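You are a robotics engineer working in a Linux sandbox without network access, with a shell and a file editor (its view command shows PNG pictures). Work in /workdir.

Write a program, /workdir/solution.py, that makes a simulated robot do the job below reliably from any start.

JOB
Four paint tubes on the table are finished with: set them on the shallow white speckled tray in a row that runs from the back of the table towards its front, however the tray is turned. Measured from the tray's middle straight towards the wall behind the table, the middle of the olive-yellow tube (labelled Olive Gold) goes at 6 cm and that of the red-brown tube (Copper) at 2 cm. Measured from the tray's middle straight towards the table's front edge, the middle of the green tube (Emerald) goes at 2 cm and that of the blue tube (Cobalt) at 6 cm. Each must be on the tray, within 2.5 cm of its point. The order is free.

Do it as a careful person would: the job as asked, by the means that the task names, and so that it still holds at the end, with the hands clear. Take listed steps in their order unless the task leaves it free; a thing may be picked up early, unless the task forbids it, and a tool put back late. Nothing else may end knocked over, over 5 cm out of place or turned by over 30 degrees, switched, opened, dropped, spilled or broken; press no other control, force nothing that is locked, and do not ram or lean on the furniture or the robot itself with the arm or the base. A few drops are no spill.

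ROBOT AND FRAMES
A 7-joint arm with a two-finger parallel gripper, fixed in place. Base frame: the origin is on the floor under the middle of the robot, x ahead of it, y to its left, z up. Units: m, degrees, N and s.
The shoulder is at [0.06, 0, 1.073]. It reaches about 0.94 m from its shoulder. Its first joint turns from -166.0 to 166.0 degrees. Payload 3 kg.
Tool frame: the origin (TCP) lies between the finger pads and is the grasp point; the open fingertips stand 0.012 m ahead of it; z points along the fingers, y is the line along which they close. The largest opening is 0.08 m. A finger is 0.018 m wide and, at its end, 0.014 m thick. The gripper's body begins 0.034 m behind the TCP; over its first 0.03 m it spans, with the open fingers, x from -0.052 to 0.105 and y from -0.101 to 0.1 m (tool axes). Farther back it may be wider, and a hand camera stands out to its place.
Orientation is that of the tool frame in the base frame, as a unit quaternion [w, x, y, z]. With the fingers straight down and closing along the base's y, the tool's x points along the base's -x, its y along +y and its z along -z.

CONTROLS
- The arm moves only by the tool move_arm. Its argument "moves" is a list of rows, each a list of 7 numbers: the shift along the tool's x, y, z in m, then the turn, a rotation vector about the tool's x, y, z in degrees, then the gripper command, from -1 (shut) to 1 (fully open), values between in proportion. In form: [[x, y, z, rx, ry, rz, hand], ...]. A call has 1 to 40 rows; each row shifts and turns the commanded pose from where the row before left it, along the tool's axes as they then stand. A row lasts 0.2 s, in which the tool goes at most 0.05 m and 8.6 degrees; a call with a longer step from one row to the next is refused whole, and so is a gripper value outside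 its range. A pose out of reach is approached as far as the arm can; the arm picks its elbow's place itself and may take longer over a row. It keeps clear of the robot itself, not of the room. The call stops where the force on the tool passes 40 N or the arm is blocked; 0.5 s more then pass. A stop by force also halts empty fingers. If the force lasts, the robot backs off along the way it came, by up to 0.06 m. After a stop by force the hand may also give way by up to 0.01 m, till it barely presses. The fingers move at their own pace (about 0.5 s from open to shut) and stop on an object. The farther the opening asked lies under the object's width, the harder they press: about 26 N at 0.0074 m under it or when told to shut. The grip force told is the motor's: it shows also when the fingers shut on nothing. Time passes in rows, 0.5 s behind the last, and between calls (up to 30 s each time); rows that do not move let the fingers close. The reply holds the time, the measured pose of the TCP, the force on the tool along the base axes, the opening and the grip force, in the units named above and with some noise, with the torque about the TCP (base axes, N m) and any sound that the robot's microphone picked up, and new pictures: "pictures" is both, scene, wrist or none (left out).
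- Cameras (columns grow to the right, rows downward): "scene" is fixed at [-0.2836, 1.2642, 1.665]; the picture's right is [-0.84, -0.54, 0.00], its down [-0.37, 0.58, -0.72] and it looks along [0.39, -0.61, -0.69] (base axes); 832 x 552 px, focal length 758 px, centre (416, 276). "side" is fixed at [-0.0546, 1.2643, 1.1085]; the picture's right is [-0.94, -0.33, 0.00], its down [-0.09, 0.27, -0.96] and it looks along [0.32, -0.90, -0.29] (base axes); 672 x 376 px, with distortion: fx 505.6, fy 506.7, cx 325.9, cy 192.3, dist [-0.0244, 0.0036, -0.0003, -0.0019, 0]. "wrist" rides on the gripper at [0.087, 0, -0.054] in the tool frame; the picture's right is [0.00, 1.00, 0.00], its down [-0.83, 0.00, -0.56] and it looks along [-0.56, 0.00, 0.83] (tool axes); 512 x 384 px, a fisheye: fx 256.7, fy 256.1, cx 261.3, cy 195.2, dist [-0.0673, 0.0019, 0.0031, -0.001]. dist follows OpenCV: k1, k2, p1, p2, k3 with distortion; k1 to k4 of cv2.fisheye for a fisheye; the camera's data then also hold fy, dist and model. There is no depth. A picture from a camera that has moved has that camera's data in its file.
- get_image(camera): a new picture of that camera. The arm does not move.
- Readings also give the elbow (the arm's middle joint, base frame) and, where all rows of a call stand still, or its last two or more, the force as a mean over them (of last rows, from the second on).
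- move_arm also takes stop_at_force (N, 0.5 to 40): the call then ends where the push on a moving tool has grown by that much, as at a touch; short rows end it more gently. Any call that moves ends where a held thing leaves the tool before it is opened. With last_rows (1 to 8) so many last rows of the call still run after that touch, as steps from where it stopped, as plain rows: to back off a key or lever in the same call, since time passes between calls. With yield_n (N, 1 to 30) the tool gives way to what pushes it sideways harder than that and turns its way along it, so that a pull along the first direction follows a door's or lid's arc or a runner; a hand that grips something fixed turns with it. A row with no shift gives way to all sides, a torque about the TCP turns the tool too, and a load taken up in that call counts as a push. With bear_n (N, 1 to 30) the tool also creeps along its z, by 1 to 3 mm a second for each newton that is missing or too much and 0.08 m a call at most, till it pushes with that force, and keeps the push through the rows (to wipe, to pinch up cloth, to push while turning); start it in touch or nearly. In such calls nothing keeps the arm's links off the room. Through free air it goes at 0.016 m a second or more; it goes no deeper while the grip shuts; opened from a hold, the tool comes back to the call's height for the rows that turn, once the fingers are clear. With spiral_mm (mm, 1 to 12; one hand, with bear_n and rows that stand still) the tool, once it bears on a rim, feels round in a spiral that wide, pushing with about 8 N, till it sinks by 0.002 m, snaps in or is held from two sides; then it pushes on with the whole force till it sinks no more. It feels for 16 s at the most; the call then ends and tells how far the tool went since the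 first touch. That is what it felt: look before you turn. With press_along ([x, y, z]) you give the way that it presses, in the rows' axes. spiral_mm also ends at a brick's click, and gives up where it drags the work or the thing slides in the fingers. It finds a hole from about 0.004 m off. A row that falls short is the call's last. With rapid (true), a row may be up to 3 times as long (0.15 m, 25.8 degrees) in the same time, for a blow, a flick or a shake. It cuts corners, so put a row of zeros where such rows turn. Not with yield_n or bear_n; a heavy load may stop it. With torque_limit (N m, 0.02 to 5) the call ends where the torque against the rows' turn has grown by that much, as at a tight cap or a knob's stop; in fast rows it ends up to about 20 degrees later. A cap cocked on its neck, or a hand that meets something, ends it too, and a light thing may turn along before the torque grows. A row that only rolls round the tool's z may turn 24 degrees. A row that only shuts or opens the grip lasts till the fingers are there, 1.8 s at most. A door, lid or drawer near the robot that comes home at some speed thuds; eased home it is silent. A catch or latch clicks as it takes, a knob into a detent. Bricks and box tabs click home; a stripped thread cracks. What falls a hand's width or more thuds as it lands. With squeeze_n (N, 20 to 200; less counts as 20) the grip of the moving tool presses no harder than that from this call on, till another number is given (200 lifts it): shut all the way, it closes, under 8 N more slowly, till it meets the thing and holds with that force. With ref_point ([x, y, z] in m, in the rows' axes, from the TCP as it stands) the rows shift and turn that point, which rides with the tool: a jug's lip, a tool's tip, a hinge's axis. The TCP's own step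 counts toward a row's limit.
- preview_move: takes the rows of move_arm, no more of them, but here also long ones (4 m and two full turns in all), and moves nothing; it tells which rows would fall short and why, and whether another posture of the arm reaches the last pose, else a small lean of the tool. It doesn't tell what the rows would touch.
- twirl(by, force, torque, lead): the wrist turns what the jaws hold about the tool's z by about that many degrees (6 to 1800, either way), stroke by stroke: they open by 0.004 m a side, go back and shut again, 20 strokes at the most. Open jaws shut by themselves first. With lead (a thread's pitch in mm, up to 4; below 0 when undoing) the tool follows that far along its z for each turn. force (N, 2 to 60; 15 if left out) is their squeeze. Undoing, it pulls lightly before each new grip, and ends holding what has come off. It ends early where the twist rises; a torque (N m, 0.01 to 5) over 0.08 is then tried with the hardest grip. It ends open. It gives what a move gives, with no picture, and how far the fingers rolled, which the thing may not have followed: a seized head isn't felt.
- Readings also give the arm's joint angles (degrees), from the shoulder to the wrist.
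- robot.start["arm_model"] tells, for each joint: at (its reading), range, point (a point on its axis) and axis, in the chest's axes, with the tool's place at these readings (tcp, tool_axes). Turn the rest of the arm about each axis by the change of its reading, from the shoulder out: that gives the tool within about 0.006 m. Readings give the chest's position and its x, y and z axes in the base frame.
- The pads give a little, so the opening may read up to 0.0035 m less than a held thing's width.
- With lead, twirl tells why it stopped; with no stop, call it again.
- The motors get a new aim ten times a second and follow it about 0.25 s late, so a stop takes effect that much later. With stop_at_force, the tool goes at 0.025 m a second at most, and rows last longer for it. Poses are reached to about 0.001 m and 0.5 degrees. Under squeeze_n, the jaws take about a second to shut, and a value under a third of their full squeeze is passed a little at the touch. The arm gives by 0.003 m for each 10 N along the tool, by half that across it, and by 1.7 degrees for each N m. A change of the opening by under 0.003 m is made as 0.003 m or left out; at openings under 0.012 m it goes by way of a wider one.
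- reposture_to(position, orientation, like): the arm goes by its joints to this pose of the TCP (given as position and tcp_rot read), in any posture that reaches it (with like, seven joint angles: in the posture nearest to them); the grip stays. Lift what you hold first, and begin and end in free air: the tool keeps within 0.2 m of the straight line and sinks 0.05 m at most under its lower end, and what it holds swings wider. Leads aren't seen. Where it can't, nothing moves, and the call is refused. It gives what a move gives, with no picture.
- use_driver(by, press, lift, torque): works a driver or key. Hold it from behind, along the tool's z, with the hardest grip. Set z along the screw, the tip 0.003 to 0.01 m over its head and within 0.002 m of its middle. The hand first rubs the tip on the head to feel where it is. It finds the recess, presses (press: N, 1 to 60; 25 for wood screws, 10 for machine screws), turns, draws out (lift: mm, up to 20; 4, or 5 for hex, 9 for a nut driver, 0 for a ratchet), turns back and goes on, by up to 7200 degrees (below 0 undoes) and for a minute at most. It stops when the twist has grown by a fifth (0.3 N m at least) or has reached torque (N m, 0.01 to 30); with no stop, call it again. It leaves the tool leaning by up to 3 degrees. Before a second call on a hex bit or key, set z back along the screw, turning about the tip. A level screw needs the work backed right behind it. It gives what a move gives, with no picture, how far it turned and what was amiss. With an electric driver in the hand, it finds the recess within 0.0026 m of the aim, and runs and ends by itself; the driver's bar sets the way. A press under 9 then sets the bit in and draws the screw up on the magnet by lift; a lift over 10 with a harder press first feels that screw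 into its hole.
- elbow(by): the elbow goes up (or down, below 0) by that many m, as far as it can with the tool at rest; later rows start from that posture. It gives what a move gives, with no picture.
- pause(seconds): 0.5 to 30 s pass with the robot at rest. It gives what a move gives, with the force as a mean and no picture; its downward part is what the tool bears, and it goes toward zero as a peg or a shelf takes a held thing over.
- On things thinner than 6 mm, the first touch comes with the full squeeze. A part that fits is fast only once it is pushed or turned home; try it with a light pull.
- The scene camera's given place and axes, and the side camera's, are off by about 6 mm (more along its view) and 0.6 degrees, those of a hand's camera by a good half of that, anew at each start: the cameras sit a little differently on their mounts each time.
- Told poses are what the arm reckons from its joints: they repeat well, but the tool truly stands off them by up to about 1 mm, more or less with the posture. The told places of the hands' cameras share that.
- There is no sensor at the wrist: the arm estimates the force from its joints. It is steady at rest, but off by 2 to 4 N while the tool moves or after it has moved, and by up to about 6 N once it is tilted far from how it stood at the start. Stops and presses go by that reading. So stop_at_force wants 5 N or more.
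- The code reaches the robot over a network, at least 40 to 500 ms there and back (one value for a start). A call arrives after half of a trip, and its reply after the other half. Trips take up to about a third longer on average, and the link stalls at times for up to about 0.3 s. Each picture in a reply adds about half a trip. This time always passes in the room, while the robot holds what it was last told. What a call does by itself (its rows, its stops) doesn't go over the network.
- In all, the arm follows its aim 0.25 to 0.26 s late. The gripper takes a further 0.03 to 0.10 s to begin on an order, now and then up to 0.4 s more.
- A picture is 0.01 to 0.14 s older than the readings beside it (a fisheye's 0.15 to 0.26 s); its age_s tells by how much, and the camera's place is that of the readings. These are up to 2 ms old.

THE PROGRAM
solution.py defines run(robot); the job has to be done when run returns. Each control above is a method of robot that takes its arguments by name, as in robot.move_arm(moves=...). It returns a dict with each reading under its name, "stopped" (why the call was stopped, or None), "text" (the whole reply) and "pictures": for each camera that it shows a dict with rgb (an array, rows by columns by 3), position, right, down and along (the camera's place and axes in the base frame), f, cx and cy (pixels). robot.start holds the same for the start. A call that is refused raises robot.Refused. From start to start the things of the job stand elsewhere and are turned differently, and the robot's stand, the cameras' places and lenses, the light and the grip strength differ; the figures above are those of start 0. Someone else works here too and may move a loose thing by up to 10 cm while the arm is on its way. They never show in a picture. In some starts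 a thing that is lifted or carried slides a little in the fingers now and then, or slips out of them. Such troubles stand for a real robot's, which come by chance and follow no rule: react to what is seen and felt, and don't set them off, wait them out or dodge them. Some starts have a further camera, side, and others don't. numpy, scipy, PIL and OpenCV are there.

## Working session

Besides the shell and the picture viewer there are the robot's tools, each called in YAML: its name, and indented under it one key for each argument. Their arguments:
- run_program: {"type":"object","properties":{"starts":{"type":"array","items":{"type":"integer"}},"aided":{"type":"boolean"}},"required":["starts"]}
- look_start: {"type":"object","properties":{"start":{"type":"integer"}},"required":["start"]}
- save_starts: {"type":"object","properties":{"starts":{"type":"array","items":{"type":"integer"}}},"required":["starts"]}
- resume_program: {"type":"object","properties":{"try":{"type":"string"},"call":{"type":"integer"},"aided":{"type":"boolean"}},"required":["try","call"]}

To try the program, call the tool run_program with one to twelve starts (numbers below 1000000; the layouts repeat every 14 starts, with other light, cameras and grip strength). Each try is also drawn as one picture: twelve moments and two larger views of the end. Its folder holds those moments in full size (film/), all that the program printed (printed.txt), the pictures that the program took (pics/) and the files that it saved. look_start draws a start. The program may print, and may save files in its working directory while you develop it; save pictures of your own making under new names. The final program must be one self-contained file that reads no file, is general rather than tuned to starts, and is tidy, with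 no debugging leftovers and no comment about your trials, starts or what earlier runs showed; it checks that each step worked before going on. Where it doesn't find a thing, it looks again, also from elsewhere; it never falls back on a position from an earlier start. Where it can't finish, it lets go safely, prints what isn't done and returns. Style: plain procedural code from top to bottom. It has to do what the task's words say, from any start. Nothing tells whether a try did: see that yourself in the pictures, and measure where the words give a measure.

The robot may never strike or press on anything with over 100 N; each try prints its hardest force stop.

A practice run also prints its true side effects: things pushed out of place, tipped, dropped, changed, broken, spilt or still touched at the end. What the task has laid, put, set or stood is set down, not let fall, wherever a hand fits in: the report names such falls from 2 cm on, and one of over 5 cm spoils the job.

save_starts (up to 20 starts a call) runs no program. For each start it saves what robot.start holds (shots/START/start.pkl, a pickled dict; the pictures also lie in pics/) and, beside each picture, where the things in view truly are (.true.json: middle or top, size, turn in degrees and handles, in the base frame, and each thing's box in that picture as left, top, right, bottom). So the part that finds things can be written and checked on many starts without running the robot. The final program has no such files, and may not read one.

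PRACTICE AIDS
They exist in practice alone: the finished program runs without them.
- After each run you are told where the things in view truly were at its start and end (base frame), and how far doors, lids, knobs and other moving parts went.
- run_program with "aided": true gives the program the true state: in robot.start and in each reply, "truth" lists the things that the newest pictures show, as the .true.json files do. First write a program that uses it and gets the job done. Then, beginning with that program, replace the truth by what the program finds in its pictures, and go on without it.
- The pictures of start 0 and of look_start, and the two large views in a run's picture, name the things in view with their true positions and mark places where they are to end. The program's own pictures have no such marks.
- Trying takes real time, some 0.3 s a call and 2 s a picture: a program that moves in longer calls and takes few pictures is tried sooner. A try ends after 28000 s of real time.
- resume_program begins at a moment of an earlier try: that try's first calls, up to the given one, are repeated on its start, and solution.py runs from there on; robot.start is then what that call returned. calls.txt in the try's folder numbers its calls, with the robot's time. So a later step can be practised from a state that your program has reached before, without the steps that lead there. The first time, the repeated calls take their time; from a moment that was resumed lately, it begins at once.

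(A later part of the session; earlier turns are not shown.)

View /workdir/runs/023_start52/film.png

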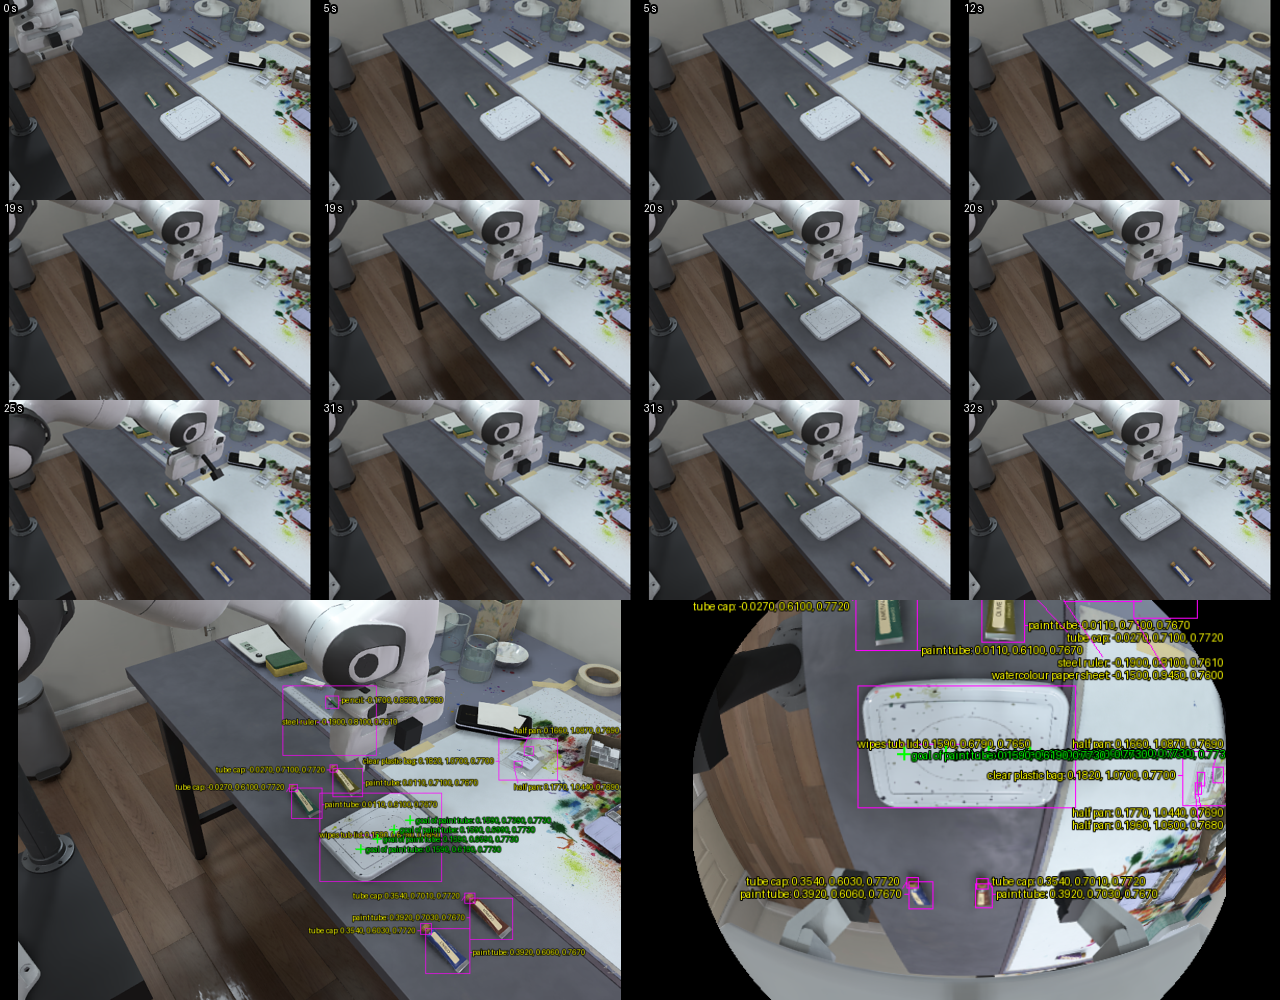

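```bash
cd /workdir && sed -n 312,455p solution.py; cat dev/check.py; cat dev/build.sh
```

```text
            found[name], best[name] = tube, score
    return found


# ---------------------------------------------------------------- the arm
# A stance is the TCP's [x, y, yaw]; the fingers close across the yaw.
# The dict 'job' holds the robot, its last reading and what is known of the table.

def upright(yaw):
    return Rotation.from_euler("z", yaw, degrees=True) * Rotation.from_quat([0, 1, 0, 0])


def tool_rotation(job):
    return Rotation.from_quat(np.roll(job["reading"]["tcp_rot"], -1))


def tool_height(job):
    return job["reading"]["position"][2]


def here(job):
    """The present stance, its yaw counted as the last joint is wound."""
    point = np.array(job["reading"]["position"][:2])
    wound = bearing(point - SHOULDER) - job["reading"]["joint angles"][6]
    yaw = bearing(tool_rotation(job).apply([0, 1, 0])) - 90
    return np.append(point, wound + wrap(yaw - wound))


def stance_at(job, pose):
    """The stance astride a pose that takes the least turn and that the last joint allows."""
    yaws = wrap(pose[2]) + 180 * np.arange(-3, 4)
    rolls = bearing(pose[:2] - SHOULDER) - yaws
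    yaws = yaws[(rolls > ROLL_RANGE[0]) & (rolls < ROLL_RANGE[1])]
    return np.append(pose[:2], yaws[np.abs(yaws - here(job)[2]).argmin()])


def send(job, steps, **options):
    """Run rows of shifts and turns with the present opening; tells whether they ran to the end."""
    rows = [[*map(float, step), float(job["opening"] / 0.04 - 1)] for step in steps]
    for first in range(0, len(rows), 40):
        job["reading"] = job["robot"].move_arm(moves=rows[first:first + 40], **options)
        if job["reading"]["stopped"]:
            return False
    return True


def move(job, stance, height, step=0.04, **options):
    """Take the tool straight to a stance, leaning out if that is far; tells whether it arrived."""
    start, rotation = here(job), tool_rotation(job)
    way = np.append(stance[:2] - start[:2], height - tool_height(job))
    roll = stance[2] - start[2]
    lean = np.clip((distance(stance, SHOULDER) - UPRIGHT_REACH) / 0.2, 0, 0.28)
    first_lean = (rotation * upright(start[2]).inv()).as_rotvec()
    more_lean = lean * np.append(unit(bearing(stance[:2] - SHOULDER) - 90), 0) - first_lean
    turn = abs(roll) + np.degrees(np.linalg.norm(more_lean))
    count, steps = int(max(np.linalg.norm(way) / step, turn / 8)) + 1, []
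    for part in np.arange(1, count + 1) / count:
        turned = Rotation.from_rotvec(first_lean + part * more_lean) * upright(start[2] + part * roll)
        steps.append([*rotation.inv().apply(way / count), *np.degrees((rotation.inv() * turned).as_rotvec())])
        rotation = turned
    return send(job, steps, **options) and distance(here(job), stance) < 0.005


def swing_to(job, angles):
    """Go by the joints to a posture in free air; tells whether there was a way."""
    robot = job["robot"]
    model = robot.start["arm_model"]
    position, rotation = np.array(model["tcp"]), Rotation.from_matrix(np.transpose(model["tool_axes"]))
    for joint in reversed(range(7)):
        point, axis = np.array(model["point"][joint]), np.array(model["axis"][joint])
        turn = Rotation.from_rotvec(np.radians(angles[joint] - model["at"][joint]) * axis)
        position, rotation = point + turn.apply(position - point), turn * rotation
    try:
        job["reading"] = robot.reposture_to(position=(position + robot.start["chest position"]).tolist(),
                                            orientation=np.roll(rotation.as_quat(), 1).tolist(),
                                            like=[float(angle) for angle in angles])
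    except robot.Refused:
        return False
    return not job["reading"]["stopped"]


def elbow_is_up(job):
    """Whether the upper arm stands in the arm's own plane, from where it unfolds freely."""
    tilt, twist = job["reading"]["joint angles"][1:3]
    return tilt > -15 and abs(twist) < 20


def raise_elbow(job, stance):
    """Face a stance with the elbow up, by way of an upright arm if the camera post is between."""
    azimuth = bearing(stance[:2] - SHOULDER)
    facing = [azimuth, 0, 0, 120, 0, 60, azimuth - stance[2]]
    if swing_to(job, facing) or bearing(here(job)[:2] - SHOULDER) < 90:
        return
    move(job, stance_at(job, OUTSIDE_POST), SEARCH_HEIGHT)
    for angles in [*WAY_PAST_POST, facing]:
        if not swing_to(job, angles):
            print("The arm finds no way past the camera post.")
            return


def feel_to(job, stance, height):
    """Move slowly and stop at a touch; tells whether the way was free."""
    return move(job, stance, height, step=0.002, stop_at_force=6)


def set_fingers(job, opening):
    job["opening"] = opening
    send(job, np.zeros((2, 6)))


def loosen_fingers(job):
    """Open just enough to leave a tube, so as not to push its neighbours."""
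    set_fingers(job, job["reading"]["gripper_width"] + 0.005)


def holding(job):
    return job["opening"] == 0 and job["reading"]["gripper_width"] > 0.012


def let_go(job):
    """Set down by touch what the hand holds, and rise; tells whether something was set down."""
    stance = here(job)
    touch_height = support_height(job["tray"], stance[:2]) + GRIP_HEIGHT
    for _ in range(2):  # a tube that hangs askew touches early with one end
        if holding(job) and tool_height(job) > touch_height + 0.005:
            feel_to(job, stance, TABLE_HEIGHT + 0.008)
    held = holding(job)
    if held:
        loosen_fingers(job)
    if tool_height(job) < HOVER_HEIGHT:
        move(job, stance, HOVER_HEIGHT, step=0.02)
    return held


# ---------------------------------------------------------------- looking

def look(job, cameras):
    """Pictures from the arm at rest, by camera."""
    send(job, np.zeros((1, 6)), pictures=cameras)
    shifts = {"wrist": job["camera shift"] @ axes(here(job)[2]), "scene": (0, 0)}
    return {camera: prepare(picture, shifts[camera])
            for camera, picture in job["reading"]["pictures"].items() if camera in shifts}


import sys, numpy as np
# lines: start wall_deg tray_x tray_y  olive copper green blue (x y each)
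for line in sys.stdin:
    v=[float(x) for x in line.split()]
    if not v: continue
    u=np.array([np.cos(np.radians(v[1])),np.sin(np.radians(v[1]))]); t=np.array(v[2:4]); p=np.reshape(v[4:],(4,2))
    print(int(v[0]), [round(1000*np.linalg.norm(q-t-d*u)) for q,d in zip(p,(.06,.02,-.02,-.06))], "mm")
cd /workdir/dev
cat part1.py part2.py > final.py
if [ "$1" = debug ]; then cat final.py debug.py $2 > ../solution.py; else cp final.py ../solution.py; fi
```

run_program:
  starts: [777780,52,75,30,56,73,79,6]

```text
start 777780: the program ran to its end; ended at 178 s after 89 calls; force stops 0; side effects: none; picture: runs/024_start777780/film.png
truly, at the start (base frame, m): paint tube middle [0.011, 0.71, 0.767], turned 90.0 degrees; wipes tub lid middle [0.159, 0.679, 0.765], turned 0.0 degrees; paint tube middle [0.392, 0.703, 0.767], turned 93.0 degrees; paint tube middle [0.011, 0.61, 0.767], turned 90.0 degrees; paint tube middle [0.392, 0.606, 0.767], turned 94.0 degrees; tube cap middle [-0.027, 0.61, 0.772], turned 90.0 degrees
truly, at the end (base frame, m): paint tube middle [0.159, 0.743, 0.777], turned 89.0 degrees; wipes tub lid middle [0.159, 0.679, 0.765], turned 0.0 degrees; paint tube middle [0.158, 0.701, 0.777], turned 89.0 degrees; paint tube middle [0.159, 0.657, 0.777], turned 89.0 degrees; paint tube middle [0.159, 0.615, 0.777], turned -90.0 degrees; tube cap middle [0.121, 0.657, 0.782], turned 89.0 degrees; tube cap middle [0.119, 0.702, 0.782], turned 89.0 degrees; tube cap middle [0.121, 0.615, 0.782], turned -90.0 degrees; tube cap middle [0.12, 0.744, 0.782], turned 89.0 degrees; half pan middle [0.177, 1.044, 0.769], turned 10.0 degrees; half pan middle [0.196, 1.05, 0.768], turned -2.0 degrees; steel ruler middle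 [-0.19, 0.81, 0.761], turned 2.0 degrees; clear plastic bag middle [0.182, 1.07, 0.77]; half pan middle [0.166, 1.087, 0.769], turned 30.0 degrees
truly, parts that move: mixing flap turns from 0 (shut) to 184 (open) degrees: 184 at the start, 184 to 184 on the way, 184 at the end; paper tin lid turns from 0 (shut) to 150 (open) degrees: -0 at the start, -0 to -0 on the way, -0 at the end
The blue tube slipped out of the fingers.
The blue tube slipped out of the fingers.
Done: all four tubes lie in their places on the tray.

start 52: the program ran to its end; ended at 145 s after 80 calls; force stops 0; side effects: none; picture: runs/024_start52/film.png
truly, at the start (base frame, m): paint tube middle [0.011, 0.71, 0.767], turned 90.0 degrees; wipes tub lid middle [0.159, 0.679, 0.765], turned 0.0 degrees; paint tube middle [0.392, 0.703, 0.767], turned 93.0 degrees; paint tube middle [0.011, 0.61, 0.767], turned 90.0 degrees; paint tube middle [0.392, 0.606, 0.767], turned 94.0 degrees; tube cap middle [-0.027, 0.61, 0.772], turned 90.0 degrees; tube cap middle [-0.027, 0.71, 0.772], turned 90.0 degrees
truly, at the end (base frame, m): paint tube middle [0.16, 0.742, 0.777], turned 89.0 degrees; wipes tub lid middle [0.159, 0.679, 0.765], turned 0.0 degrees; paint tube middle [0.159, 0.701, 0.777], turned 89.0 degrees; paint tube middle [0.159, 0.658, 0.777], turned 89.0 degrees; paint tube middle [0.157, 0.614, 0.777], turned 89.0 degrees; tube cap middle [0.12, 0.659, 0.782], turned 89.0 degrees; tube cap middle [0.12, 0.702, 0.782], turned 89.0 degrees; tube cap middle [0.118, 0.614, 0.782], turned 89.0 degrees; tube cap middle [0.121, 0.743, 0.782], turned 89.0 degrees; half pan middle [0.177, 1.044, 0.769], turned 10.0 degrees; half pan middle [0.196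, 1.05, 0.768], turned -2.0 degrees; steel ruler middle [-0.19, 0.81, 0.761], turned 2.0 degrees; pencil middle [-0.17, 0.855, 0.763], turned -3.0 degrees; clear plastic bag middle [0.182, 1.07, 0.77]; half pan middle [0.166, 1.087, 0.769], turned 30.0 degrees
truly, parts that move: mixing flap turns from 0 (shut) to 184 (open) degrees: 184 at the start, 184 to 184 on the way, 184 at the end; paper tin lid turns from 0 (shut) to 150 (open) degrees: -0 at the start, -0 to -0 on the way, -0 at the end
Done: all four tubes lie in their places on the tray.

start 75: the program ran to its end; ended at 143 s after 75 calls; force stops 0; side effects: none; picture: runs/024_start75/film.png
truly, at the start (base frame, m): paint tube middle [0.011, 0.71, 0.767], turned 90.0 degrees; wipes tub lid middle [0.143, 0.712, 0.766], turned 0.0 degrees; paint tube middle [0.392, 0.703, 0.767], turned 93.0 degrees; paint tube middle [0.011, 0.61, 0.767], turned 90.0 degrees; paint tube middle [0.392, 0.606, 0.767], turned 94.0 degrees; tube cap middle [-0.027, 0.61, 0.772], turned 90.0 degrees
truly, at the end (base frame, m): paint tube middle [0.142, 0.776, 0.778], turned 90.0 degrees; wipes tub lid middle [0.143, 0.712, 0.766], turned 0.0 degrees; paint tube middle [0.142, 0.733, 0.778], turned 90.0 degrees; paint tube middle [0.142, 0.691, 0.778], turned 90.0 degrees; paint tube middle [0.142, 0.648, 0.777], turned 90.0 degrees; tube cap middle [0.103, 0.733, 0.783], turned 90.0 degrees; tube cap middle [0.104, 0.691, 0.783], turned 90.0 degrees; tube cap middle [0.104, 0.776, 0.783], turned 90.0 degrees; tube cap middle [0.104, 0.647, 0.782], turned 90.0 degrees; half pan middle [0.177, 1.044, 0.769], turned 10.0 degrees; half pan middle [0.196, 1.05, 0.768], turned -2.0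 degrees; steel ruler middle [-0.19, 0.81, 0.761], turned 2.0 degrees; pencil middle [-0.17, 0.855, 0.763], turned -3.0 degrees; clear plastic bag middle [0.182, 1.07, 0.77]; half pan middle [0.187, 1.07, 0.769], turned 0.0 degrees; half pan middle [0.166, 1.087, 0.769], turned 30.0 degrees
truly, parts that move: mixing flap turns from 0 (shut) to 184 (open) degrees: 184 at the start, 184 to 184 on the way, 184 at the end; pan rack spring tab turns from -5 (shut) to 12 (open) degrees: -1.3 at the start, -1.3 to -1.3 on the way, -1.3 at the end; paper tin lid turns from 0 (shut) to 150 (open) degrees: -0 at the start, -0 to -0 on the way, -0 at the end
Done: all four tubes lie in their places on the tray.

start 30: the program ran to its end; ended at 185 s after 87 calls; force stops 0; side effects: none; picture: runs/024_start30/film.png
truly, at the start (base frame, m): paint tube middle [0.061, 0.66, 0.767], turned 90.0 degrees; wipes tub lid middle [0.262, 0.581, 0.765], turned 0.0 degrees; paint tube middle [0.442, 0.653, 0.767], turned 93.0 degrees; paint tube middle [0.061, 0.56, 0.767], turned 90.0 degrees; paint tube middle [0.442, 0.556, 0.767], turned 94.0 degrees; tube cap middle [0.023, 0.56, 0.772], turned 90.0 degrees; tube cap middle [0.023, 0.66, 0.772], turned 90.0 degrees; steel ruler middle [-0.14, 0.76, 0.761], turned 2.0 degrees
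truly, at the end (base frame, m): paint tube middle [0.263, 0.644, 0.777], turned 89.0 degrees; wipes tub lid middle [0.262, 0.58, 0.765], turned 0.0 degrees; paint tube middle [0.263, 0.6, 0.777], turned 89.0 degrees; paint tube middle [0.263, 0.557, 0.777], turned -90.0 degrees; paint tube middle [0.262, 0.515, 0.777], turned 88.0 degrees; tube cap middle [0.225, 0.601, 0.782], turned 89.0 degrees; tube cap middle [0.224, 0.557, 0.782], turned -90.0 degrees; tube cap middle [0.225, 0.644, 0.782], turned 89.0 degrees; tube cap middle [0.224, 0.516, 0.782], turned 88.0 degrees
truly, parts that move: mixing flap turns from 0 (shut) to 184 (open) degrees: 184 at the start, 184 to 184 on the way, 184 at the end; paper tin lid turns from 0 (shut) to 150 (open) degrees: -0 at the start, -0 to -0 on the way, -0 at the end
The green tube slipped out of the fingers.
The red-brown tube slipped out of the fingers.
Done: all four tubes lie in their places on the tray.

start 56: the program ran to its end; ended at 138 s after 67 calls; force stops 0; side effects: none; picture: runs/024_start56/film.png
truly, at the start (base frame, m): paint tube middle [0.011, 0.71, 0.767], turned 90.0 degrees; wipes tub lid middle [0.261, 0.633, 0.765], turned 0.0 degrees; paint tube middle [0.392, 0.703, 0.767], turned 93.0 degrees; paint tube middle [0.011, 0.61, 0.767], turned 90.0 degrees; paint tube middle [0.392, 0.606, 0.767], turned 94.0 degrees; tube cap middle [-0.027, 0.61, 0.772], turned 90.0 degrees; tube cap middle [-0.027, 0.71, 0.772], turned 90.0 degrees
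truly, at the end (base frame, m): paint tube middle [0.261, 0.701, 0.777], turned 91.0 degrees; wipes tub lid middle [0.261, 0.634, 0.765], turned 0.0 degrees; paint tube middle [0.265, 0.657, 0.777], turned 88.0 degrees; paint tube middle [0.262, 0.614, 0.777], turned 90.0 degrees; paint tube middle [0.262, 0.571, 0.777], turned 91.0 degrees; tube cap middle [0.227, 0.658, 0.782], turned 88.0 degrees; tube cap middle [0.224, 0.614, 0.782], turned 90.0 degrees; tube cap middle [0.223, 0.571, 0.782], turned 91.0 degrees; tube cap middle [0.222, 0.7, 0.782], turned 91.0 degrees; mixing flap middle [0.431, 1.009, 0.773], turned to 184.0 degrees (shut 0.0, open 184.0)
truly, parts that move: mixing flap turns from 0 (shut) to 184 (open) degrees: 184 at the start, 184 to 184 on the way, 184 at the end; paper tin lid turns from 0 (shut) to 150 (open) degrees: -0 at the start, -0 to -0 on the way, -0 at the end
Done: all four tubes lie in their places on the tray.

start 73: the program ran to its end; ended at 143 s after 73 calls; force stops 0; side effects: none; picture: runs/024_start73/film.png
truly, at the start (base frame, m): paint tube middle [0.011, 0.66, 0.767], turned 90.0 degrees; wipes tub lid middle [0.238, 0.58, 0.765], turned 0.0 degrees; paint tube middle [0.392, 0.653, 0.767], turned 93.0 degrees; paint tube middle [0.011, 0.56, 0.767], turned 90.0 degrees; paint tube middle [0.392, 0.556, 0.767], turned 94.0 degrees; tube cap middle [-0.027, 0.56, 0.772], turned 90.0 degrees; tube cap middle [-0.027, 0.66, 0.772], turned 90.0 degrees; steel ruler middle [-0.19, 0.76, 0.761], turned 2.0 degrees; pencil middle [-0.17, 0.805, 0.763], turned -3.0 degrees; eraser middle [-0.32, 0.815, 0.766], turned 25.0 degrees; watercolour paper sheet middle [-0.15, 0.895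, 0.76], its own corners [[-0.238, 0.829, 0.76], [-0.058, 0.836, 0.76], [-0.062, 0.961, 0.76], [-0.242, 0.954, 0.76]], 100% lying open; sponge middle [-0.427, 0.806, 0.776]
truly, at the end (base frame, m): paint tube middle [0.238, 0.645, 0.777], turned 89.0 degrees; wipes tub lid middle [0.238, 0.581, 0.765], turned 0.0 degrees; paint tube middle [0.24, 0.603, 0.777], turned 90.0 degrees; paint tube middle [0.238, 0.56, 0.777], turned 90.0 degrees; paint tube middle [0.238, 0.516, 0.777], turned 90.0 degrees; tube cap middle [0.201, 0.603, 0.782], turned 90.0 degrees; tube cap middle [0.2, 0.56, 0.782], turned 90.0 degrees; tube cap middle [0.2, 0.646, 0.782], turned 89.0 degrees; tube cap middle [0.2, 0.516, 0.782], turned 90.0 degrees
truly, parts that move: mixing flap turns from 0 (shut) to 184 (open) degrees: 184 at the start, 184 to 184 on the way, 184 at the end; paper tin lid turns from 0 (shut) to 150 (open) degrees: -0 at the start, -0 to -0 on the way, -0 at the end
Done: all four tubes lie in their places on the tray.

start 79: the program ran to its end; ended at 131 s after 68 calls; force stops 0; side effects: none; picture: runs/024_start79/film.png
truly, at the start (base frame, m): paint tube middle [0.061, 0.71, 0.767], turned 90.0 degrees; wipes tub lid middle [0.197, 0.675, 0.765], turned 0.0 degrees; paint tube middle [0.442, 0.703, 0.767], turned 93.0 degrees; paint tube middle [0.061, 0.61, 0.767], turned 90.0 degrees; paint tube middle [0.442, 0.606, 0.767], turned 94.0 degrees; tube cap middle [0.023, 0.61, 0.772], turned 90.0 degrees; tube cap middle [0.023, 0.71, 0.772], turned 90.0 degrees; steel ruler middle [-0.14, 0.81, 0.761], turned 2.0 degrees; pencil middle [-0.12, 0.855, 0.763], turned -3.0 degrees; eraser middle [-0.27, 0.865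, 0.766], turned 25.0 degrees; sponge middle [-0.377, 0.856, 0.776]
truly, at the end (base frame, m): paint tube middle [0.197, 0.742, 0.777], turned 91.0 degrees; wipes tub lid middle [0.197, 0.675, 0.765], turned 0.0 degrees; paint tube middle [0.198, 0.698, 0.777], turned 90.0 degrees; paint tube middle [0.197, 0.655, 0.777], turned 90.0 degrees; paint tube middle [0.196, 0.611, 0.777], turned 91.0 degrees; tube cap middle [0.16, 0.699, 0.782], turned 90.0 degrees; tube cap middle [0.159, 0.655, 0.782], turned 90.0 degrees; tube cap middle [0.159, 0.741, 0.782], turned 91.0 degrees; tube cap middle [0.157, 0.611, 0.782], turned 91.0 degrees; steel ruler middle [-0.14, 0.81, 0.761], turned 2.0 degrees; half pan middle [0.227, 1.044, 0.769], turned 10.0 degrees; pencil middle [-0.12, 0.855, 0.763], turned -3.0 degrees; half pan middle [0.246, 1.05, 0.768], turned -2.0 degrees; clear plastic bag middle [0.232, 1.07, 0.77]; half pan middle [0.237, 1.07, 0.769], turned 0.0 degrees; watercolour paper sheet middle [-0.1, 0.945, 0.76], its own corners [[-0.188, 0.879, 0.76], [-0.008, 0.886, 0.76], [-0.012, 1.011, 0.76], [-0.192, 1.004, 0.76]], 100% lying open
truly, parts that move: mixing flap turns from 0 (shut) to 184 (open) degrees: 184 at the start, 184 to 184 on the way, 184 at the end; paper tin lid turns from 0 (shut) to 150 (open) degrees: -0 at the start, -0 to -0 on the way, -0 at the end
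Done: all four tubes lie in their places on the tray.

start 6: the program ran to its end; ended at 151 s after 79 calls; force stops 0; side effects: none; picture: runs/024_start6/film.png
truly, at the start (base frame, m): paint tube middle [0.475, 0.53, 0.767], turned 45.0 degrees; wipes tub lid middle [0.554, 0.27, 0.765], turned -45.0 degrees; paint tube middle [0.739, 0.255, 0.767], turned 48.0 degrees; paint tube middle [0.404, 0.459, 0.767], turned 45.0 degrees; paint tube middle [0.671, 0.186, 0.767], turned 49.0 degrees
truly, at the end (base frame, m): paint tube middle [0.604, 0.319, 0.777], turned 45.0 degrees; wipes tub lid middle [0.555, 0.27, 0.765], turned -45.0 degrees; paint tube middle [0.574, 0.29, 0.777], turned 45.0 degrees; paint tube middle [0.543, 0.259, 0.777], turned 45.0 degrees; paint tube middle [0.513, 0.23, 0.777], turned 45.0 degrees; tube cap middle [0.516, 0.286, 0.782], turned 45.0 degrees; tube cap middle [0.546, 0.317, 0.782], turned 45.0 degrees; tube cap middle [0.485, 0.257, 0.782], turned 45.0 degrees; tube cap middle [0.577, 0.346, 0.782], turned 45.0 degrees
truly, parts that move: mixing flap turns from 0 (shut) to 184 (open) degrees: 184 at the start, 184 to 184 on the way, 184 at the end; paper tin lid turns from 0 (shut) to 150 (open) degrees: -0 at the start, -0 to -0 on the way, -0 at the end
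The red-brown tube slipped out of the fingers.
Done: all four tubes lie in their places on the tray.
```

```bash
cd /workdir && cp solution.py dev/good_v3.py && python dev/check.py <<'E'
777780 90 .159 .679 .159 .743 .158 .701 .159 .657 .159 .615
52 90 .159 .679 .16 .742 .159 .701 .159 .658 .157 .614
75 90 .143 .712 .142 .776 .142 .733 .142 .691 .142 .648
30 90 .262 .58 .263 .644 .263 .6 .263 .557 .262 .515
56 90 .261 .634 .261 .701 .265 .657 .262 .614 .262 .571
73 90 .238 .581 .238 .645 .24 .603 .238 .56 .238 .516
79 90 .197 .675 .197 .742 .198 .698 .197 .655 .196 .611
6 45 .555 .27 .604 .319 .574 .29 .543 .259 .513 .23
E
python -c "
s=[2000+15*i for i in range(14)]
print(s,[x%14 for x in s])"
```

```text
777780 [4, 2, 2, 4] mm
52 [3, 2, 1, 5] mm
75 [4, 1, 1, 4] mm
30 [4, 1, 3, 5] mm
56 [7, 5, 1, 3] mm
73 [4, 3, 1, 5] mm
79 [7, 3, 0, 4] mm
6 [9, 8, 4, 2] mm
[2000, 2015, 2030, 2045, 2060, 2075, 2090, 2105, 2120, 2135, 2150, 2165, 2180, 2195] [12, 13, 0, 1, 2, 3, 4, 5, 6, 7, 8, 9, 10, 11]
```

run_program:
  starts: [2000,2015,2030,2045,2060,2075,2090,2105,2120,2135,2150,2165]

```text
start 2000: the program ran to its end; ended at 147 s after 71 calls; force stops 0; side effects: none; picture: runs/025_start2000/film.png
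truly, at the start (base frame, m): paint tube middle [0.011, 0.71, 0.767], turned 90.0 degrees; wipes tub lid middle [0.224, 0.694, 0.765], turned 0.0 degrees; paint tube middle [0.392, 0.703, 0.767], turned 93.0 degrees; paint tube middle [0.011, 0.61, 0.767], turned 90.0 degrees; paint tube middle [0.392, 0.606, 0.767], turned 94.0 degrees; tube cap middle [-0.027, 0.61, 0.772], turned 90.0 degrees; tube cap middle [-0.027, 0.71, 0.772], turned 90.0 degrees
truly, at the end (base frame, m): paint tube middle [0.222, 0.765, 0.777], turned 92.0 degrees; wipes tub lid middle [0.224, 0.694, 0.765], turned 0.0 degrees; paint tube middle [0.222, 0.719, 0.777], turned 92.0 degrees; paint tube middle [0.222, 0.677, 0.777], turned 91.0 degrees; paint tube middle [0.223, 0.635, 0.777], turned 91.0 degrees; tube cap middle [0.183, 0.718, 0.782], turned 92.0 degrees; tube cap middle [0.183, 0.676, 0.782], turned 91.0 degrees; tube cap middle [0.184, 0.763, 0.782], turned 92.0 degrees; tube cap middle [0.184, 0.634, 0.782], turned 91.0 degrees; half pan middle [0.177, 1.044, 0.769], turned 10.0 degrees; half pan middle [0.196, 1.05, 0.768], turned -2.0 degrees; half pan middle [0.167, 1.062, 0.768], turned 10.0 degrees; mixing flap middle [0.431, 1.009, 0.773], turned to 184.0 degrees (shut 0.0, open 184.0); clear plastic bag middle [0.182, 1.07, 0.77]; half pan middle [0.187, 1.07, 0.769], turned 0.0 degrees; half pan middle [0.166, 1.087, 0.769], turned 30.0 degrees
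truly, parts that move: mixing flap turns from 0 (shut) to 184 (open) degrees: 184 at the start, 184 to 184 on the way, 184 at the end; paper tin lid turns from 0 (shut) to 150 (open) degrees: -0 at the start, -0 to -0 on the way, -0 at the end
Done: all four tubes lie in their places on the tray.

start 2015: the program ran to its end; ended at 131 s after 65 calls; force stops 0; side effects: none; picture: runs/025_start2015/film.png
truly, at the start (base frame, m): paint tube middle [0.061, 0.66, 0.767], turned 90.0 degrees; wipes tub lid middle [0.25, 0.576, 0.765], turned 0.0 degrees; paint tube middle [0.442, 0.653, 0.767], turned 93.0 degrees; paint tube middle [0.061, 0.56, 0.767], turned 90.0 degrees; paint tube middle [0.442, 0.556, 0.767], turned 94.0 degrees; tube cap middle [0.404, 0.553, 0.772], turned 94.0 degrees; tube cap middle [0.023, 0.56, 0.772], turned 90.0 degrees; tube cap middle [0.404, 0.651, 0.772], turned 93.0 degrees
truly, at the end (base frame, m): paint tube middle [0.25, 0.64, 0.777], turned 90.0 degrees; wipes tub lid middle [0.25, 0.576, 0.765], turned 0.0 degrees; paint tube middle [0.249, 0.596, 0.777], turned 88.0 degrees; paint tube middle [0.251, 0.555, 0.777], turned 90.0 degrees; paint tube middle [0.254, 0.511, 0.777], turned 90.0 degrees; tube cap middle [0.213, 0.555, 0.782], turned 90.0 degrees; tube cap middle [0.211, 0.597, 0.782], turned 88.0 degrees; tube cap middle [0.216, 0.511, 0.782], turned 90.0 degrees; tube cap middle [0.212, 0.64, 0.782], turned 90.0 degrees
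truly, parts that move: mixing flap turns from 0 (shut) to 184 (open) degrees: 184 at the start, 184 to 184 on the way, 184 at the end
Done: all four tubes lie in their places on the tray.

start 2030: the program ran to its end; ended at 178 s after 82 calls; force stops 0; side effects: none; picture: runs/025_start2030/film.png
truly, at the start (base frame, m): paint tube middle [0.011, 0.71, 0.767], turned 90.0 degrees; wipes tub lid middle [0.261, 0.633, 0.765], turned 0.0 degrees; paint tube middle [0.392, 0.703, 0.767], turned 93.0 degrees; paint tube middle [0.011, 0.61, 0.767], turned 90.0 degrees; paint tube middle [0.392, 0.606, 0.767], turned 94.0 degrees; tube cap middle [-0.027, 0.61, 0.772], turned 90.0 degrees; tube cap middle [-0.027, 0.71, 0.772], turned 90.0 degrees; tube cap middle [0.354, 0.603, 0.772], turned 94.0 degrees; tube cap middle [0.354, 0.701, 0.772], turned 93.0 degrees
truly, at the end (base frame, m): paint tube middle [0.266, 0.699, 0.777], turned 90.0 degrees; wipes tub lid middle [0.261, 0.633, 0.765], turned 0.0 degrees; paint tube middle [0.262, 0.656, 0.777], turned 90.0 degrees; paint tube middle [0.262, 0.612, 0.777], turned 90.0 degrees; paint tube middle [0.262, 0.57, 0.777], turned -91.0 degrees; tube cap middle [0.223, 0.612, 0.782], turned 90.0 degrees; tube cap middle [0.223, 0.656, 0.782], turned 90.0 degrees; tube cap middle [0.223, 0.571, 0.782], turned -91.0 degrees; tube cap middle [0.228, 0.699, 0.782], turned 90.0 degrees; mixing flap middle [0.431, 1.009, 0.773], turned to 184.0 degrees (shut 0.0, open 184.0)
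truly, parts that move: mixing flap turns from 0 (shut) to 184 (open) degrees: 184 at the start, 184 to 184 on the way, 184 at the end; paper tin lid turns from 0 (shut) to 150 (open) degrees: -0 at the start, -0 to -0 on the way, -0 at the end
The blue tube slipped out of the fingers.
The olive-yellow tube slipped out of the fingers.
Done: all four tubes lie in their places on the tray.

start 2045: the program ran to its end; ended at 132 s after 65 calls; force stops 0; side effects: none; picture: runs/025_start2045/film.png
truly, at the start (base frame, m): paint tube middle [0.011, 0.61, 0.767], turned 90.0 degrees; wipes tub lid middle [0.193, 0.498, 0.765], turned 0.0 degrees; paint tube middle [0.392, 0.603, 0.767], turned 93.0 degrees; paint tube middle [0.011, 0.51, 0.767], turned 90.0 degrees; paint tube middle [0.392, 0.506, 0.767], turned 94.0 degrees; tube cap middle [-0.027, 0.51, 0.772], turned 90.0 degrees; tube cap middle [-0.027, 0.61, 0.772], turned 90.0 degrees; tube cap middle [0.354, 0.503, 0.772], turned 94.0 degrees
truly, at the end (base frame, m): paint tube middle [0.192, 0.56, 0.777], turned 90.0 degrees; wipes tub lid middle [0.193, 0.498, 0.765], turned 0.0 degrees; paint tube middle [0.192, 0.518, 0.777], turned 89.0 degrees; paint tube middle [0.193, 0.473, 0.777], turned 89.0 degrees; paint tube middle [0.193, 0.432, 0.777], turned 89.0 degrees; tube cap middle [0.155, 0.474, 0.782], turned 89.0 degrees; tube cap middle [0.154, 0.518, 0.782], turned 89.0 degrees; tube cap middle [0.155, 0.433, 0.782], turned 89.0 degrees; tube cap middle [0.154, 0.56, 0.782], turned 90.0 degrees
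truly, parts that move: mixing flap turns from 0 (shut) to 184 (open) degrees: 184 at the start, 184 to 184 on the way, 184 at the end; paper tin lid turns from 0 (shut) to 150 (open) degrees: -0 at the start, -0 to -0 on the way, -0 at the end
Done: all four tubes lie in their places on the tray.

start 2060: the program ran to its end; ended at 168 s after 84 calls; force stops 0; side effects: none; picture: runs/025_start2060/film.png
truly, at the start (base frame, m): paint tube middle [0.061, 0.66, 0.767], turned 90.0 degrees; wipes tub lid middle [0.262, 0.581, 0.765], turned 0.0 degrees; paint tube middle [0.442, 0.653, 0.767], turned 93.0 degrees; paint tube middle [0.061, 0.56, 0.767], turned 90.0 degrees; paint tube middle [0.442, 0.556, 0.767], turned 94.0 degrees; tube cap middle [0.023, 0.56, 0.772], turned 90.0 degrees; tube cap middle [0.023, 0.66, 0.772], turned 90.0 degrees
truly, at the end (base frame, m): paint tube middle [0.259, 0.647, 0.777], turned 90.0 degrees; wipes tub lid middle [0.262, 0.581, 0.765], turned 0.0 degrees; paint tube middle [0.26, 0.605, 0.777], turned -91.0 degrees; paint tube middle [0.265, 0.561, 0.777], turned 89.0 degrees; paint tube middle [0.265, 0.519, 0.777], turned 89.0 degrees; tube cap middle [0.227, 0.562, 0.782], turned 89.0 degrees; tube cap middle [0.221, 0.605, 0.782], turned -91.0 degrees; tube cap middle [0.226, 0.519, 0.782], turned 89.0 degrees; tube cap middle [0.221, 0.647, 0.782], turned 90.0 degrees
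truly, parts that move: mixing flap turns from 0 (shut) to 184 (open) degrees: 184 at the start, 184 to 184 on the way, 184 at the end; paper tin lid turns from 0 (shut) to 150 (open) degrees: -0 at the start, -0 to -0 on the way, -0 at the end
The red-brown tube slipped out of the fingers.
The olive-yellow tube slipped out of the fingers.
Done: all four tubes lie in their places on the tray.

start 2075: the program ran to its end; ended at 131 s after 69 calls; force stops 0; side effects: none; picture: runs/025_start2075/film.png
truly, at the start (base frame, m): paint tube middle [0.011, 0.66, 0.767], turned 90.0 degrees; wipes tub lid middle [0.238, 0.58, 0.765], turned 0.0 degrees; paint tube middle [0.392, 0.653, 0.767], turned 93.0 degrees; paint tube middle [0.011, 0.56, 0.767], turned 90.0 degrees; paint tube middle [0.392, 0.556, 0.767], turned 94.0 degrees; tube cap middle [-0.027, 0.56, 0.772], turned 90.0 degrees; tube cap middle [-0.027, 0.66, 0.772], turned 90.0 degrees; steel ruler middle [-0.19, 0.76, 0.761], turned 2.0 degrees; pencil middle [-0.17, 0.805, 0.763], turned -3.0 degrees
truly, at the end (base frame, m): paint tube middle [0.238, 0.645, 0.777], turned 90.0 degrees; wipes tub lid middle [0.238, 0.58, 0.765], turned 0.0 degrees; paint tube middle [0.238, 0.602, 0.777], turned 90.0 degrees; paint tube middle [0.237, 0.56, 0.777], turned 91.0 degrees; paint tube middle [0.236, 0.516, 0.777], turned 90.0 degrees; tube cap middle [0.199, 0.603, 0.782], turned 90.0 degrees; tube cap middle [0.199, 0.559, 0.782], turned 91.0 degrees; tube cap middle [0.2, 0.645, 0.782], turned 90.0 degrees; tube cap middle [0.198, 0.516, 0.782], turned 90.0 degrees
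truly, parts that move: mixing flap turns from 0 (shut) to 184 (open) degrees: 184 at the start, 184 to 184 on the way, 184 at the end; paper tin lid turns from 0 (shut) to 150 (open) degrees: -0 at the start, -0 to -0 on the way, -0 at the end
Done: all four tubes lie in their places on the tray.

start 2090: the program ran to its end; ended at 152 s after 81 calls; force stops 0; side effects: none; picture: runs/025_start2090/film.png
truly, at the start (base frame, m): paint tube middle [0.011, 0.66, 0.767], turned 90.0 degrees; wipes tub lid middle [0.138, 0.647, 0.766], turned 0.0 degrees; paint tube middle [0.392, 0.653, 0.767], turned 93.0 degrees; paint tube middle [0.011, 0.56, 0.767], turned 90.0 degrees; paint tube middle [0.392, 0.556, 0.767], turned 94.0 degrees; tube cap middle [-0.027, 0.56, 0.772], turned 90.0 degrees; tube cap middle [-0.027, 0.66, 0.772], turned 90.0 degrees; steel ruler middle [-0.19, 0.76, 0.761], turned 2.0 degrees
truly, at the end (base frame, m): paint tube middle [0.14, 0.706, 0.778], turned 89.0 degrees; wipes tub lid middle [0.138, 0.647, 0.766], turned 0.0 degrees; paint tube middle [0.139, 0.666, 0.778], turned 88.0 degrees; paint tube middle [0.137, 0.626, 0.778], turned 87.0 degrees; paint tube middle [0.14, 0.584, 0.777], turned 89.0 degrees; tube cap middle [0.101, 0.667, 0.783], turned 88.0 degrees; tube cap middle [0.098, 0.628, 0.783], turned 87.0 degrees; tube cap middle [0.101, 0.707, 0.783], turned 89.0 degrees; tube cap middle [0.101, 0.585, 0.782], turned 89.0 degrees; steel ruler middle [-0.19, 0.76, 0.761], turned 2.0 degrees; half pan middle [0.177, 0.994, 0.769], turned 10.0 degrees; pencil middle [-0.17, 0.805, 0.763], turned -3.0 degrees; half pan middle [0.196, 1.0, 0.768], turned -2.0 degrees; clear plastic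 bag middle [0.182, 1.02, 0.77]; half pan middle [0.187, 1.02, 0.769], turned 0.0 degrees; watercolour paper sheet middle [-0.15, 0.895, 0.76], its own corners [[-0.238, 0.829, 0.76], [-0.058, 0.836, 0.76], [-0.062, 0.961, 0.76], [-0.242, 0.954, 0.76]], 100% lying open
truly, parts that move: mixing flap turns from 0 (shut) to 184 (open) degrees: 184 at the start, 184 to 184 on the way, 184 at the end; paper tin lid turns from 0 (shut) to 150 (open) degrees: -0 at the start, -0 to -0 on the way, -0 at the end
Done: all four tubes lie in their places on the tray.

start 2105: the program ran to its end; ended at 160 s after 83 calls; force stops 0; side effects: none; picture: runs/025_start2105/film.png
truly, at the start (base frame, m): paint tube middle [0.011, 0.71, 0.767], turned 90.0 degrees; wipes tub lid middle [0.143, 0.712, 0.766], turned 0.0 degrees; paint tube middle [0.392, 0.703, 0.767], turned 93.0 degrees; paint tube middle [0.011, 0.61, 0.767], turned 90.0 degrees; paint tube middle [0.392, 0.606, 0.767], turned 94.0 degrees; tube cap middle [-0.027, 0.61, 0.772], turned 90.0 degrees; tube cap middle [-0.027, 0.71, 0.772], turned 90.0 degrees; steel ruler middle [-0.19, 0.81, 0.761], turned 2.0 degrees
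truly, at the end (base frame, m): paint tube middle [0.141, 0.781, 0.778], turned 89.0 degrees; wipes tub lid middle [0.143, 0.714, 0.766], turned 0.0 degrees; paint tube middle [0.142, 0.739, 0.778], turned 89.0 degrees; paint tube middle [0.14, 0.696, 0.778], turned 91.0 degrees; paint tube middle [0.141, 0.654, 0.777], turned 92.0 degrees; tube cap middle [0.103, 0.74, 0.783], turned 89.0 degrees; tube cap middle [0.102, 0.695, 0.783], turned 91.0 degrees; tube cap middle [0.102, 0.781, 0.783], turned 89.0 degrees; tube cap middle [0.103, 0.653, 0.782], turned 92.0 degrees; half pan middle [0.177, 1.044, 0.769], turned 10.0 degrees; half pan middle [0.196, 1.05, 0.768], turned -2.0 degrees; steel ruler middle [-0.19, 0.81, 0.761], turned 2.0 degrees; pencil middle [-0.17, 0.855, 0.763], turned -3.0 degrees; clear plastic bag middle [0.182, 1.07, 0.77]; half pan middle [0.166, 1.087, 0.769], turned 30.0 degrees; watercolour paper sheet middle [-0.15, 0.945, 0.76], its own corners [[-0.238, 0.879, 0.76], [-0.058, 0.886, 0.76], [-0.062, 1.011, 0.76], [-0.242, 1.004, 0.76]], 100% lying open
truly, parts that move: mixing flap turns from 0 (shut) to 184 (open) degrees: 184 at the start, 184 to 184 on the way, 184 at the end; paper tin lid turns from 0 (shut) to 150 (open) degrees: -0 at the start, -0 to -0 on the way, -0 at the end
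The olive-yellow tube slipped out of the fingers.
Done: all four tubes lie in their places on the tray.

start 2120: the program ran to its end; ended at 155 s after 69 calls; force stops 0; side effects: none; picture: runs/025_start2120/film.png
truly, at the start (base frame, m): paint tube middle [0.475, 0.53, 0.767], turned 45.0 degrees; wipes tub lid middle [0.554, 0.27, 0.765], turned -45.0 degrees; paint tube middle [0.739, 0.255, 0.767], turned 48.0 degrees; paint tube middle [0.404, 0.459, 0.767], turned 45.0 degrees; paint tube middle [0.671, 0.186, 0.767], turned 49.0 degrees; tube cap middle [0.641, 0.211, 0.772], turned 49.0 degrees; tube cap middle [0.71, 0.281, 0.772], turned 48.0 degrees; tube cap middle [0.377, 0.486, 0.772], turned 45.0 degrees
truly, at the end (base frame, m): paint tube middle [0.606, 0.321, 0.777], turned 46.0 degrees; wipes tub lid middle [0.555, 0.27, 0.765], turned -45.0 degrees; paint tube middle [0.575, 0.291, 0.777], turned 45.0 degrees; paint tube middle [0.544, 0.261, 0.777], turned 46.0 degrees; paint tube middle [0.513, 0.231, 0.777], turned 45.0 degrees; tube cap middle [0.517, 0.287, 0.782], turned 46.0 degrees; tube cap middle [0.548, 0.318, 0.782], turned 45.0 degrees; tube cap middle [0.486, 0.258, 0.782], turned 45.0 degrees; tube cap middle [0.578, 0.348, 0.782], turned 46.0 degrees
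truly, parts that move: mixing flap turns from 0 (shut) to 184 (open) degrees: 184 at the start, 184 to 184 on the way, 184 at the end; paper tin lid turns from 0 (shut) to 150 (open) degrees: -0 at the start, -0 to -0 on the way, -0 at the end
Done: all four tubes lie in their places on the tray.

start 2135: the program ran to its end; ended at 155 s after 70 calls; force stops 0; side effects: none; picture: runs/025_start2135/film.png
truly, at the start (base frame, m): paint tube middle [0.011, 0.71, 0.767], turned 90.0 degrees; wipes tub lid middle [0.214, 0.704, 0.766], turned 0.0 degrees; paint tube middle [0.392, 0.703, 0.767], turned 93.0 degrees; paint tube middle [0.011, 0.61, 0.767], turned 90.0 degrees; paint tube middle [0.392, 0.606, 0.767], turned 94.0 degrees; tube cap middle [0.354, 0.603, 0.772], turned 94.0 degrees; tube cap middle [0.354, 0.701, 0.772], turned 93.0 degrees; tube cap middle [-0.027, 0.61, 0.772], turned 90.0 degrees; tube cap middle [-0.027, 0.71, 0.772], turned 90.0 degrees
truly, at the end (base frame, m): paint tube middle [0.213, 0.772, 0.778], turned 92.0 degrees; wipes tub lid middle [0.214, 0.704, 0.766], turned 0.0 degrees; paint tube middle [0.214, 0.728, 0.778], turned 92.0 degrees; paint tube middle [0.215, 0.683, 0.778], turned 90.0 degrees; paint tube middle [0.214, 0.641, 0.777], turned 90.0 degrees; tube cap middle [0.176, 0.727, 0.783], turned 92.0 degrees; tube cap middle [0.176, 0.682, 0.783], turned 90.0 degrees; tube cap middle [0.175, 0.77, 0.783], turned 92.0 degrees; tube cap middle [0.176, 0.641, 0.782], turned 90.0 degrees; half pan middle [0.177, 1.044, 0.769], turned 10.0 degrees; half pan middle [0.196, 1.05, 0.768], turned -2.0 degrees; half pan middle [0.167, 1.062, 0.768], turned 10.0 degrees; clear plastic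 bag middle [0.182, 1.07, 0.77]; half pan middle [0.187, 1.07, 0.769], turned 0.0 degrees; mixing flap middle [0.431, 1.009, 0.773], turned to 184.0 degrees (shut 0.0, open 184.0); half pan middle [0.166, 1.087, 0.769], turned 30.0 degrees
truly, parts that move: mixing flap turns from 0 (shut) to 184 (open) degrees: 184 at the start, 184 to 184 on the way, 184 at the end; paper tin lid turns from 0 (shut) to 150 (open) degrees: -0 at the start, -0 to -0 on the way, -0 at the end
Done: all four tubes lie in their places on the tray.

start 2150: the program ran to its end; ended at 165 s after 92 calls; force stops 0; side effects: none; picture: runs/025_start2150/film.png
truly, at the start (base frame, m): paint tube middle [0.404, 0.459, 0.767], turned 45.0 degrees; wipes tub lid middle [0.501, 0.196, 0.765], turned -45.0 degrees; paint tube middle [0.668, 0.184, 0.767], turned 48.0 degrees; paint tube middle [0.333, 0.388, 0.767], turned 45.0 degrees; paint tube middle [0.6, 0.116, 0.767], turned 49.0 degrees; tube cap middle [0.571, 0.141, 0.772], turned 49.0 degrees; tube cap middle [0.64, 0.21, 0.772], turned 48.0 degrees
truly, at the end (base frame, m): paint tube middle [0.547, 0.241, 0.777], turned 45.0 degrees; wipes tub lid middle [0.502, 0.196, 0.765], turned -45.0 degrees; paint tube middle [0.516, 0.21, 0.777], turned -135.0 degrees; paint tube middle [0.487, 0.18, 0.777], turned 46.0 degrees; paint tube middle [0.456, 0.15, 0.777], turned 46.0 degrees; tube cap middle [0.459, 0.207, 0.782], turned 46.0 degrees; tube cap middle [0.489, 0.237, 0.782], turned -135.0 degrees; tube cap middle [0.428, 0.176, 0.782], turned 46.0 degrees; tube cap middle [0.52, 0.269, 0.782], turned 45.0 degrees
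truly, parts that move: mixing flap turns from 0 (shut) to 184 (open) degrees: 184 at the start, 184 to 184 on the way, 184 at the end
The red-brown tube slipped out of the fingers.
The olive-yellow tube slipped out of the fingers.
Done: all four tubes lie in their places on the tray.

start 2165: the program ran to its end; ended at 240 s after 110 calls; force stops 0; side effects: none; picture: runs/025_start2165/film.png
truly, at the start (base frame, m): paint tube middle [0.061, 0.71, 0.767], turned 90.0 degrees; wipes tub lid middle [0.197, 0.675, 0.765], turned 0.0 degrees; paint tube middle [0.442, 0.703, 0.767], turned 93.0 degrees; paint tube middle [0.061, 0.61, 0.767], turned 90.0 degrees; paint tube middle [0.442, 0.606, 0.767], turned 94.0 degrees; tube cap middle [0.023, 0.61, 0.772], turned 90.0 degrees; tube cap middle [0.023, 0.71, 0.772], turned 90.0 degrees; steel ruler middle [-0.14, 0.81, 0.761], turned 2.0 degrees; pencil middle [-0.12, 0.855, 0.763], turned -3.0 degrees; eraser middle [-0.27, 0.865, 0.766], turned 25.0 degrees
truly, at the end (base frame, m): paint tube middle [0.197, 0.74, 0.777], turned -90.0 degrees; wipes tub lid middle [0.197, 0.676, 0.765], turned 0.0 degrees; paint tube middle [0.196, 0.698, 0.777], turned 89.0 degrees; paint tube middle [0.198, 0.654, 0.777], turned 91.0 degrees; paint tube middle [0.197, 0.612, 0.777], turned 90.0 degrees; tube cap middle [0.159, 0.653, 0.782], turned 91.0 degrees; tube cap middle [0.158, 0.699, 0.782], turned 89.0 degrees; tube cap middle [0.158, 0.612, 0.782], turned 90.0 degrees; tube cap middle [0.159, 0.74, 0.782], turned -90.0 degrees; steel ruler middle [-0.14, 0.81, 0.761], turned 2.0 degrees; half pan middle [0.227, 1.044, 0.769], turned 10.0 degrees; pencil middle [-0.12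, 0.855, 0.763], turned -3.0 degrees; half pan middle [0.246, 1.05, 0.768], turned -2.0 degrees; clear plastic bag middle [0.232, 1.07, 0.77]; watercolour paper sheet middle [-0.1, 0.945, 0.76], its own corners [[-0.188, 0.879, 0.76], [-0.008, 0.886, 0.76], [-0.012, 1.011, 0.76], [-0.192, 1.004, 0.76]], 100% lying open
truly, parts that move: mixing flap turns from 0 (shut) to 184 (open) degrees: 184 at the start, 184 to 184 on the way, 184 at the end; paper tin lid turns from 0 (shut) to 150 (open) degrees: -0 at the start, -0 to -0 on the way, -0 at the end
The red-brown tube slipped out of the fingers.
The olive-yellow tube slipped out of the fingers.
The olive-yellow tube slipped out of the fingers.
The olive-yellow tube slipped out of the fingers.
Done: all four tubes lie in their places on the tray.
```

```bash
cd /workdir && python dev/check.py <<'E'
2000 90 .224 .694 .222 .765 .222 .719 .222 .677 .223 .635
2015 90 .25 .576 .25 .64 .249 .596 .251 .555 .254 .511
2030 90 .261 .633 .266 .699 .262 .656 .262 .612 .262 .57
2045 90 .193 .498 .192 .56 .192 .518 .193 .473 .193 .432
2060 90 .262 .581 .259 .647 .26 .605 .265 .561 .265 .519
2075 90 .238 .58 .238 .645 .238 .602 .237 .56 .236 .516
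2090 90 .138 .647 .14 .706 .139 .666 .137 .626 .14 .584
2105 90 .143 .714 .141 .781 .142 .739 .14 .696 .141 .654
2120 45 .555 .27 .606 .321 .575 .291 .544 .261 .513 .231
2135 90 .214 .704 .213 .772 .214 .728 .215 .683 .214 .641
2150 45 .502 .196 .547 .241 .516 .21 .487 .18 .456 .15
2165 90 .197 .676 .197 .74 .196 .698 .198 .654 .197 .612
E
```

```text
2000 [11, 5, 4, 1] mm
2015 [4, 1, 1, 6] mm
2030 [8, 3, 1, 3] mm
2045 [2, 1, 5, 6] mm
2060 [7, 4, 3, 4] mm
2075 [5, 2, 1, 4] mm
2090 [2, 1, 1, 4] mm
2105 [7, 5, 4, 2] mm
2120 [12, 9, 6, 3] mm
2135 [8, 4, 1, 3] mm
2150 [4, 0, 2, 5] mm
2165 [4, 2, 2, 4] mm
```

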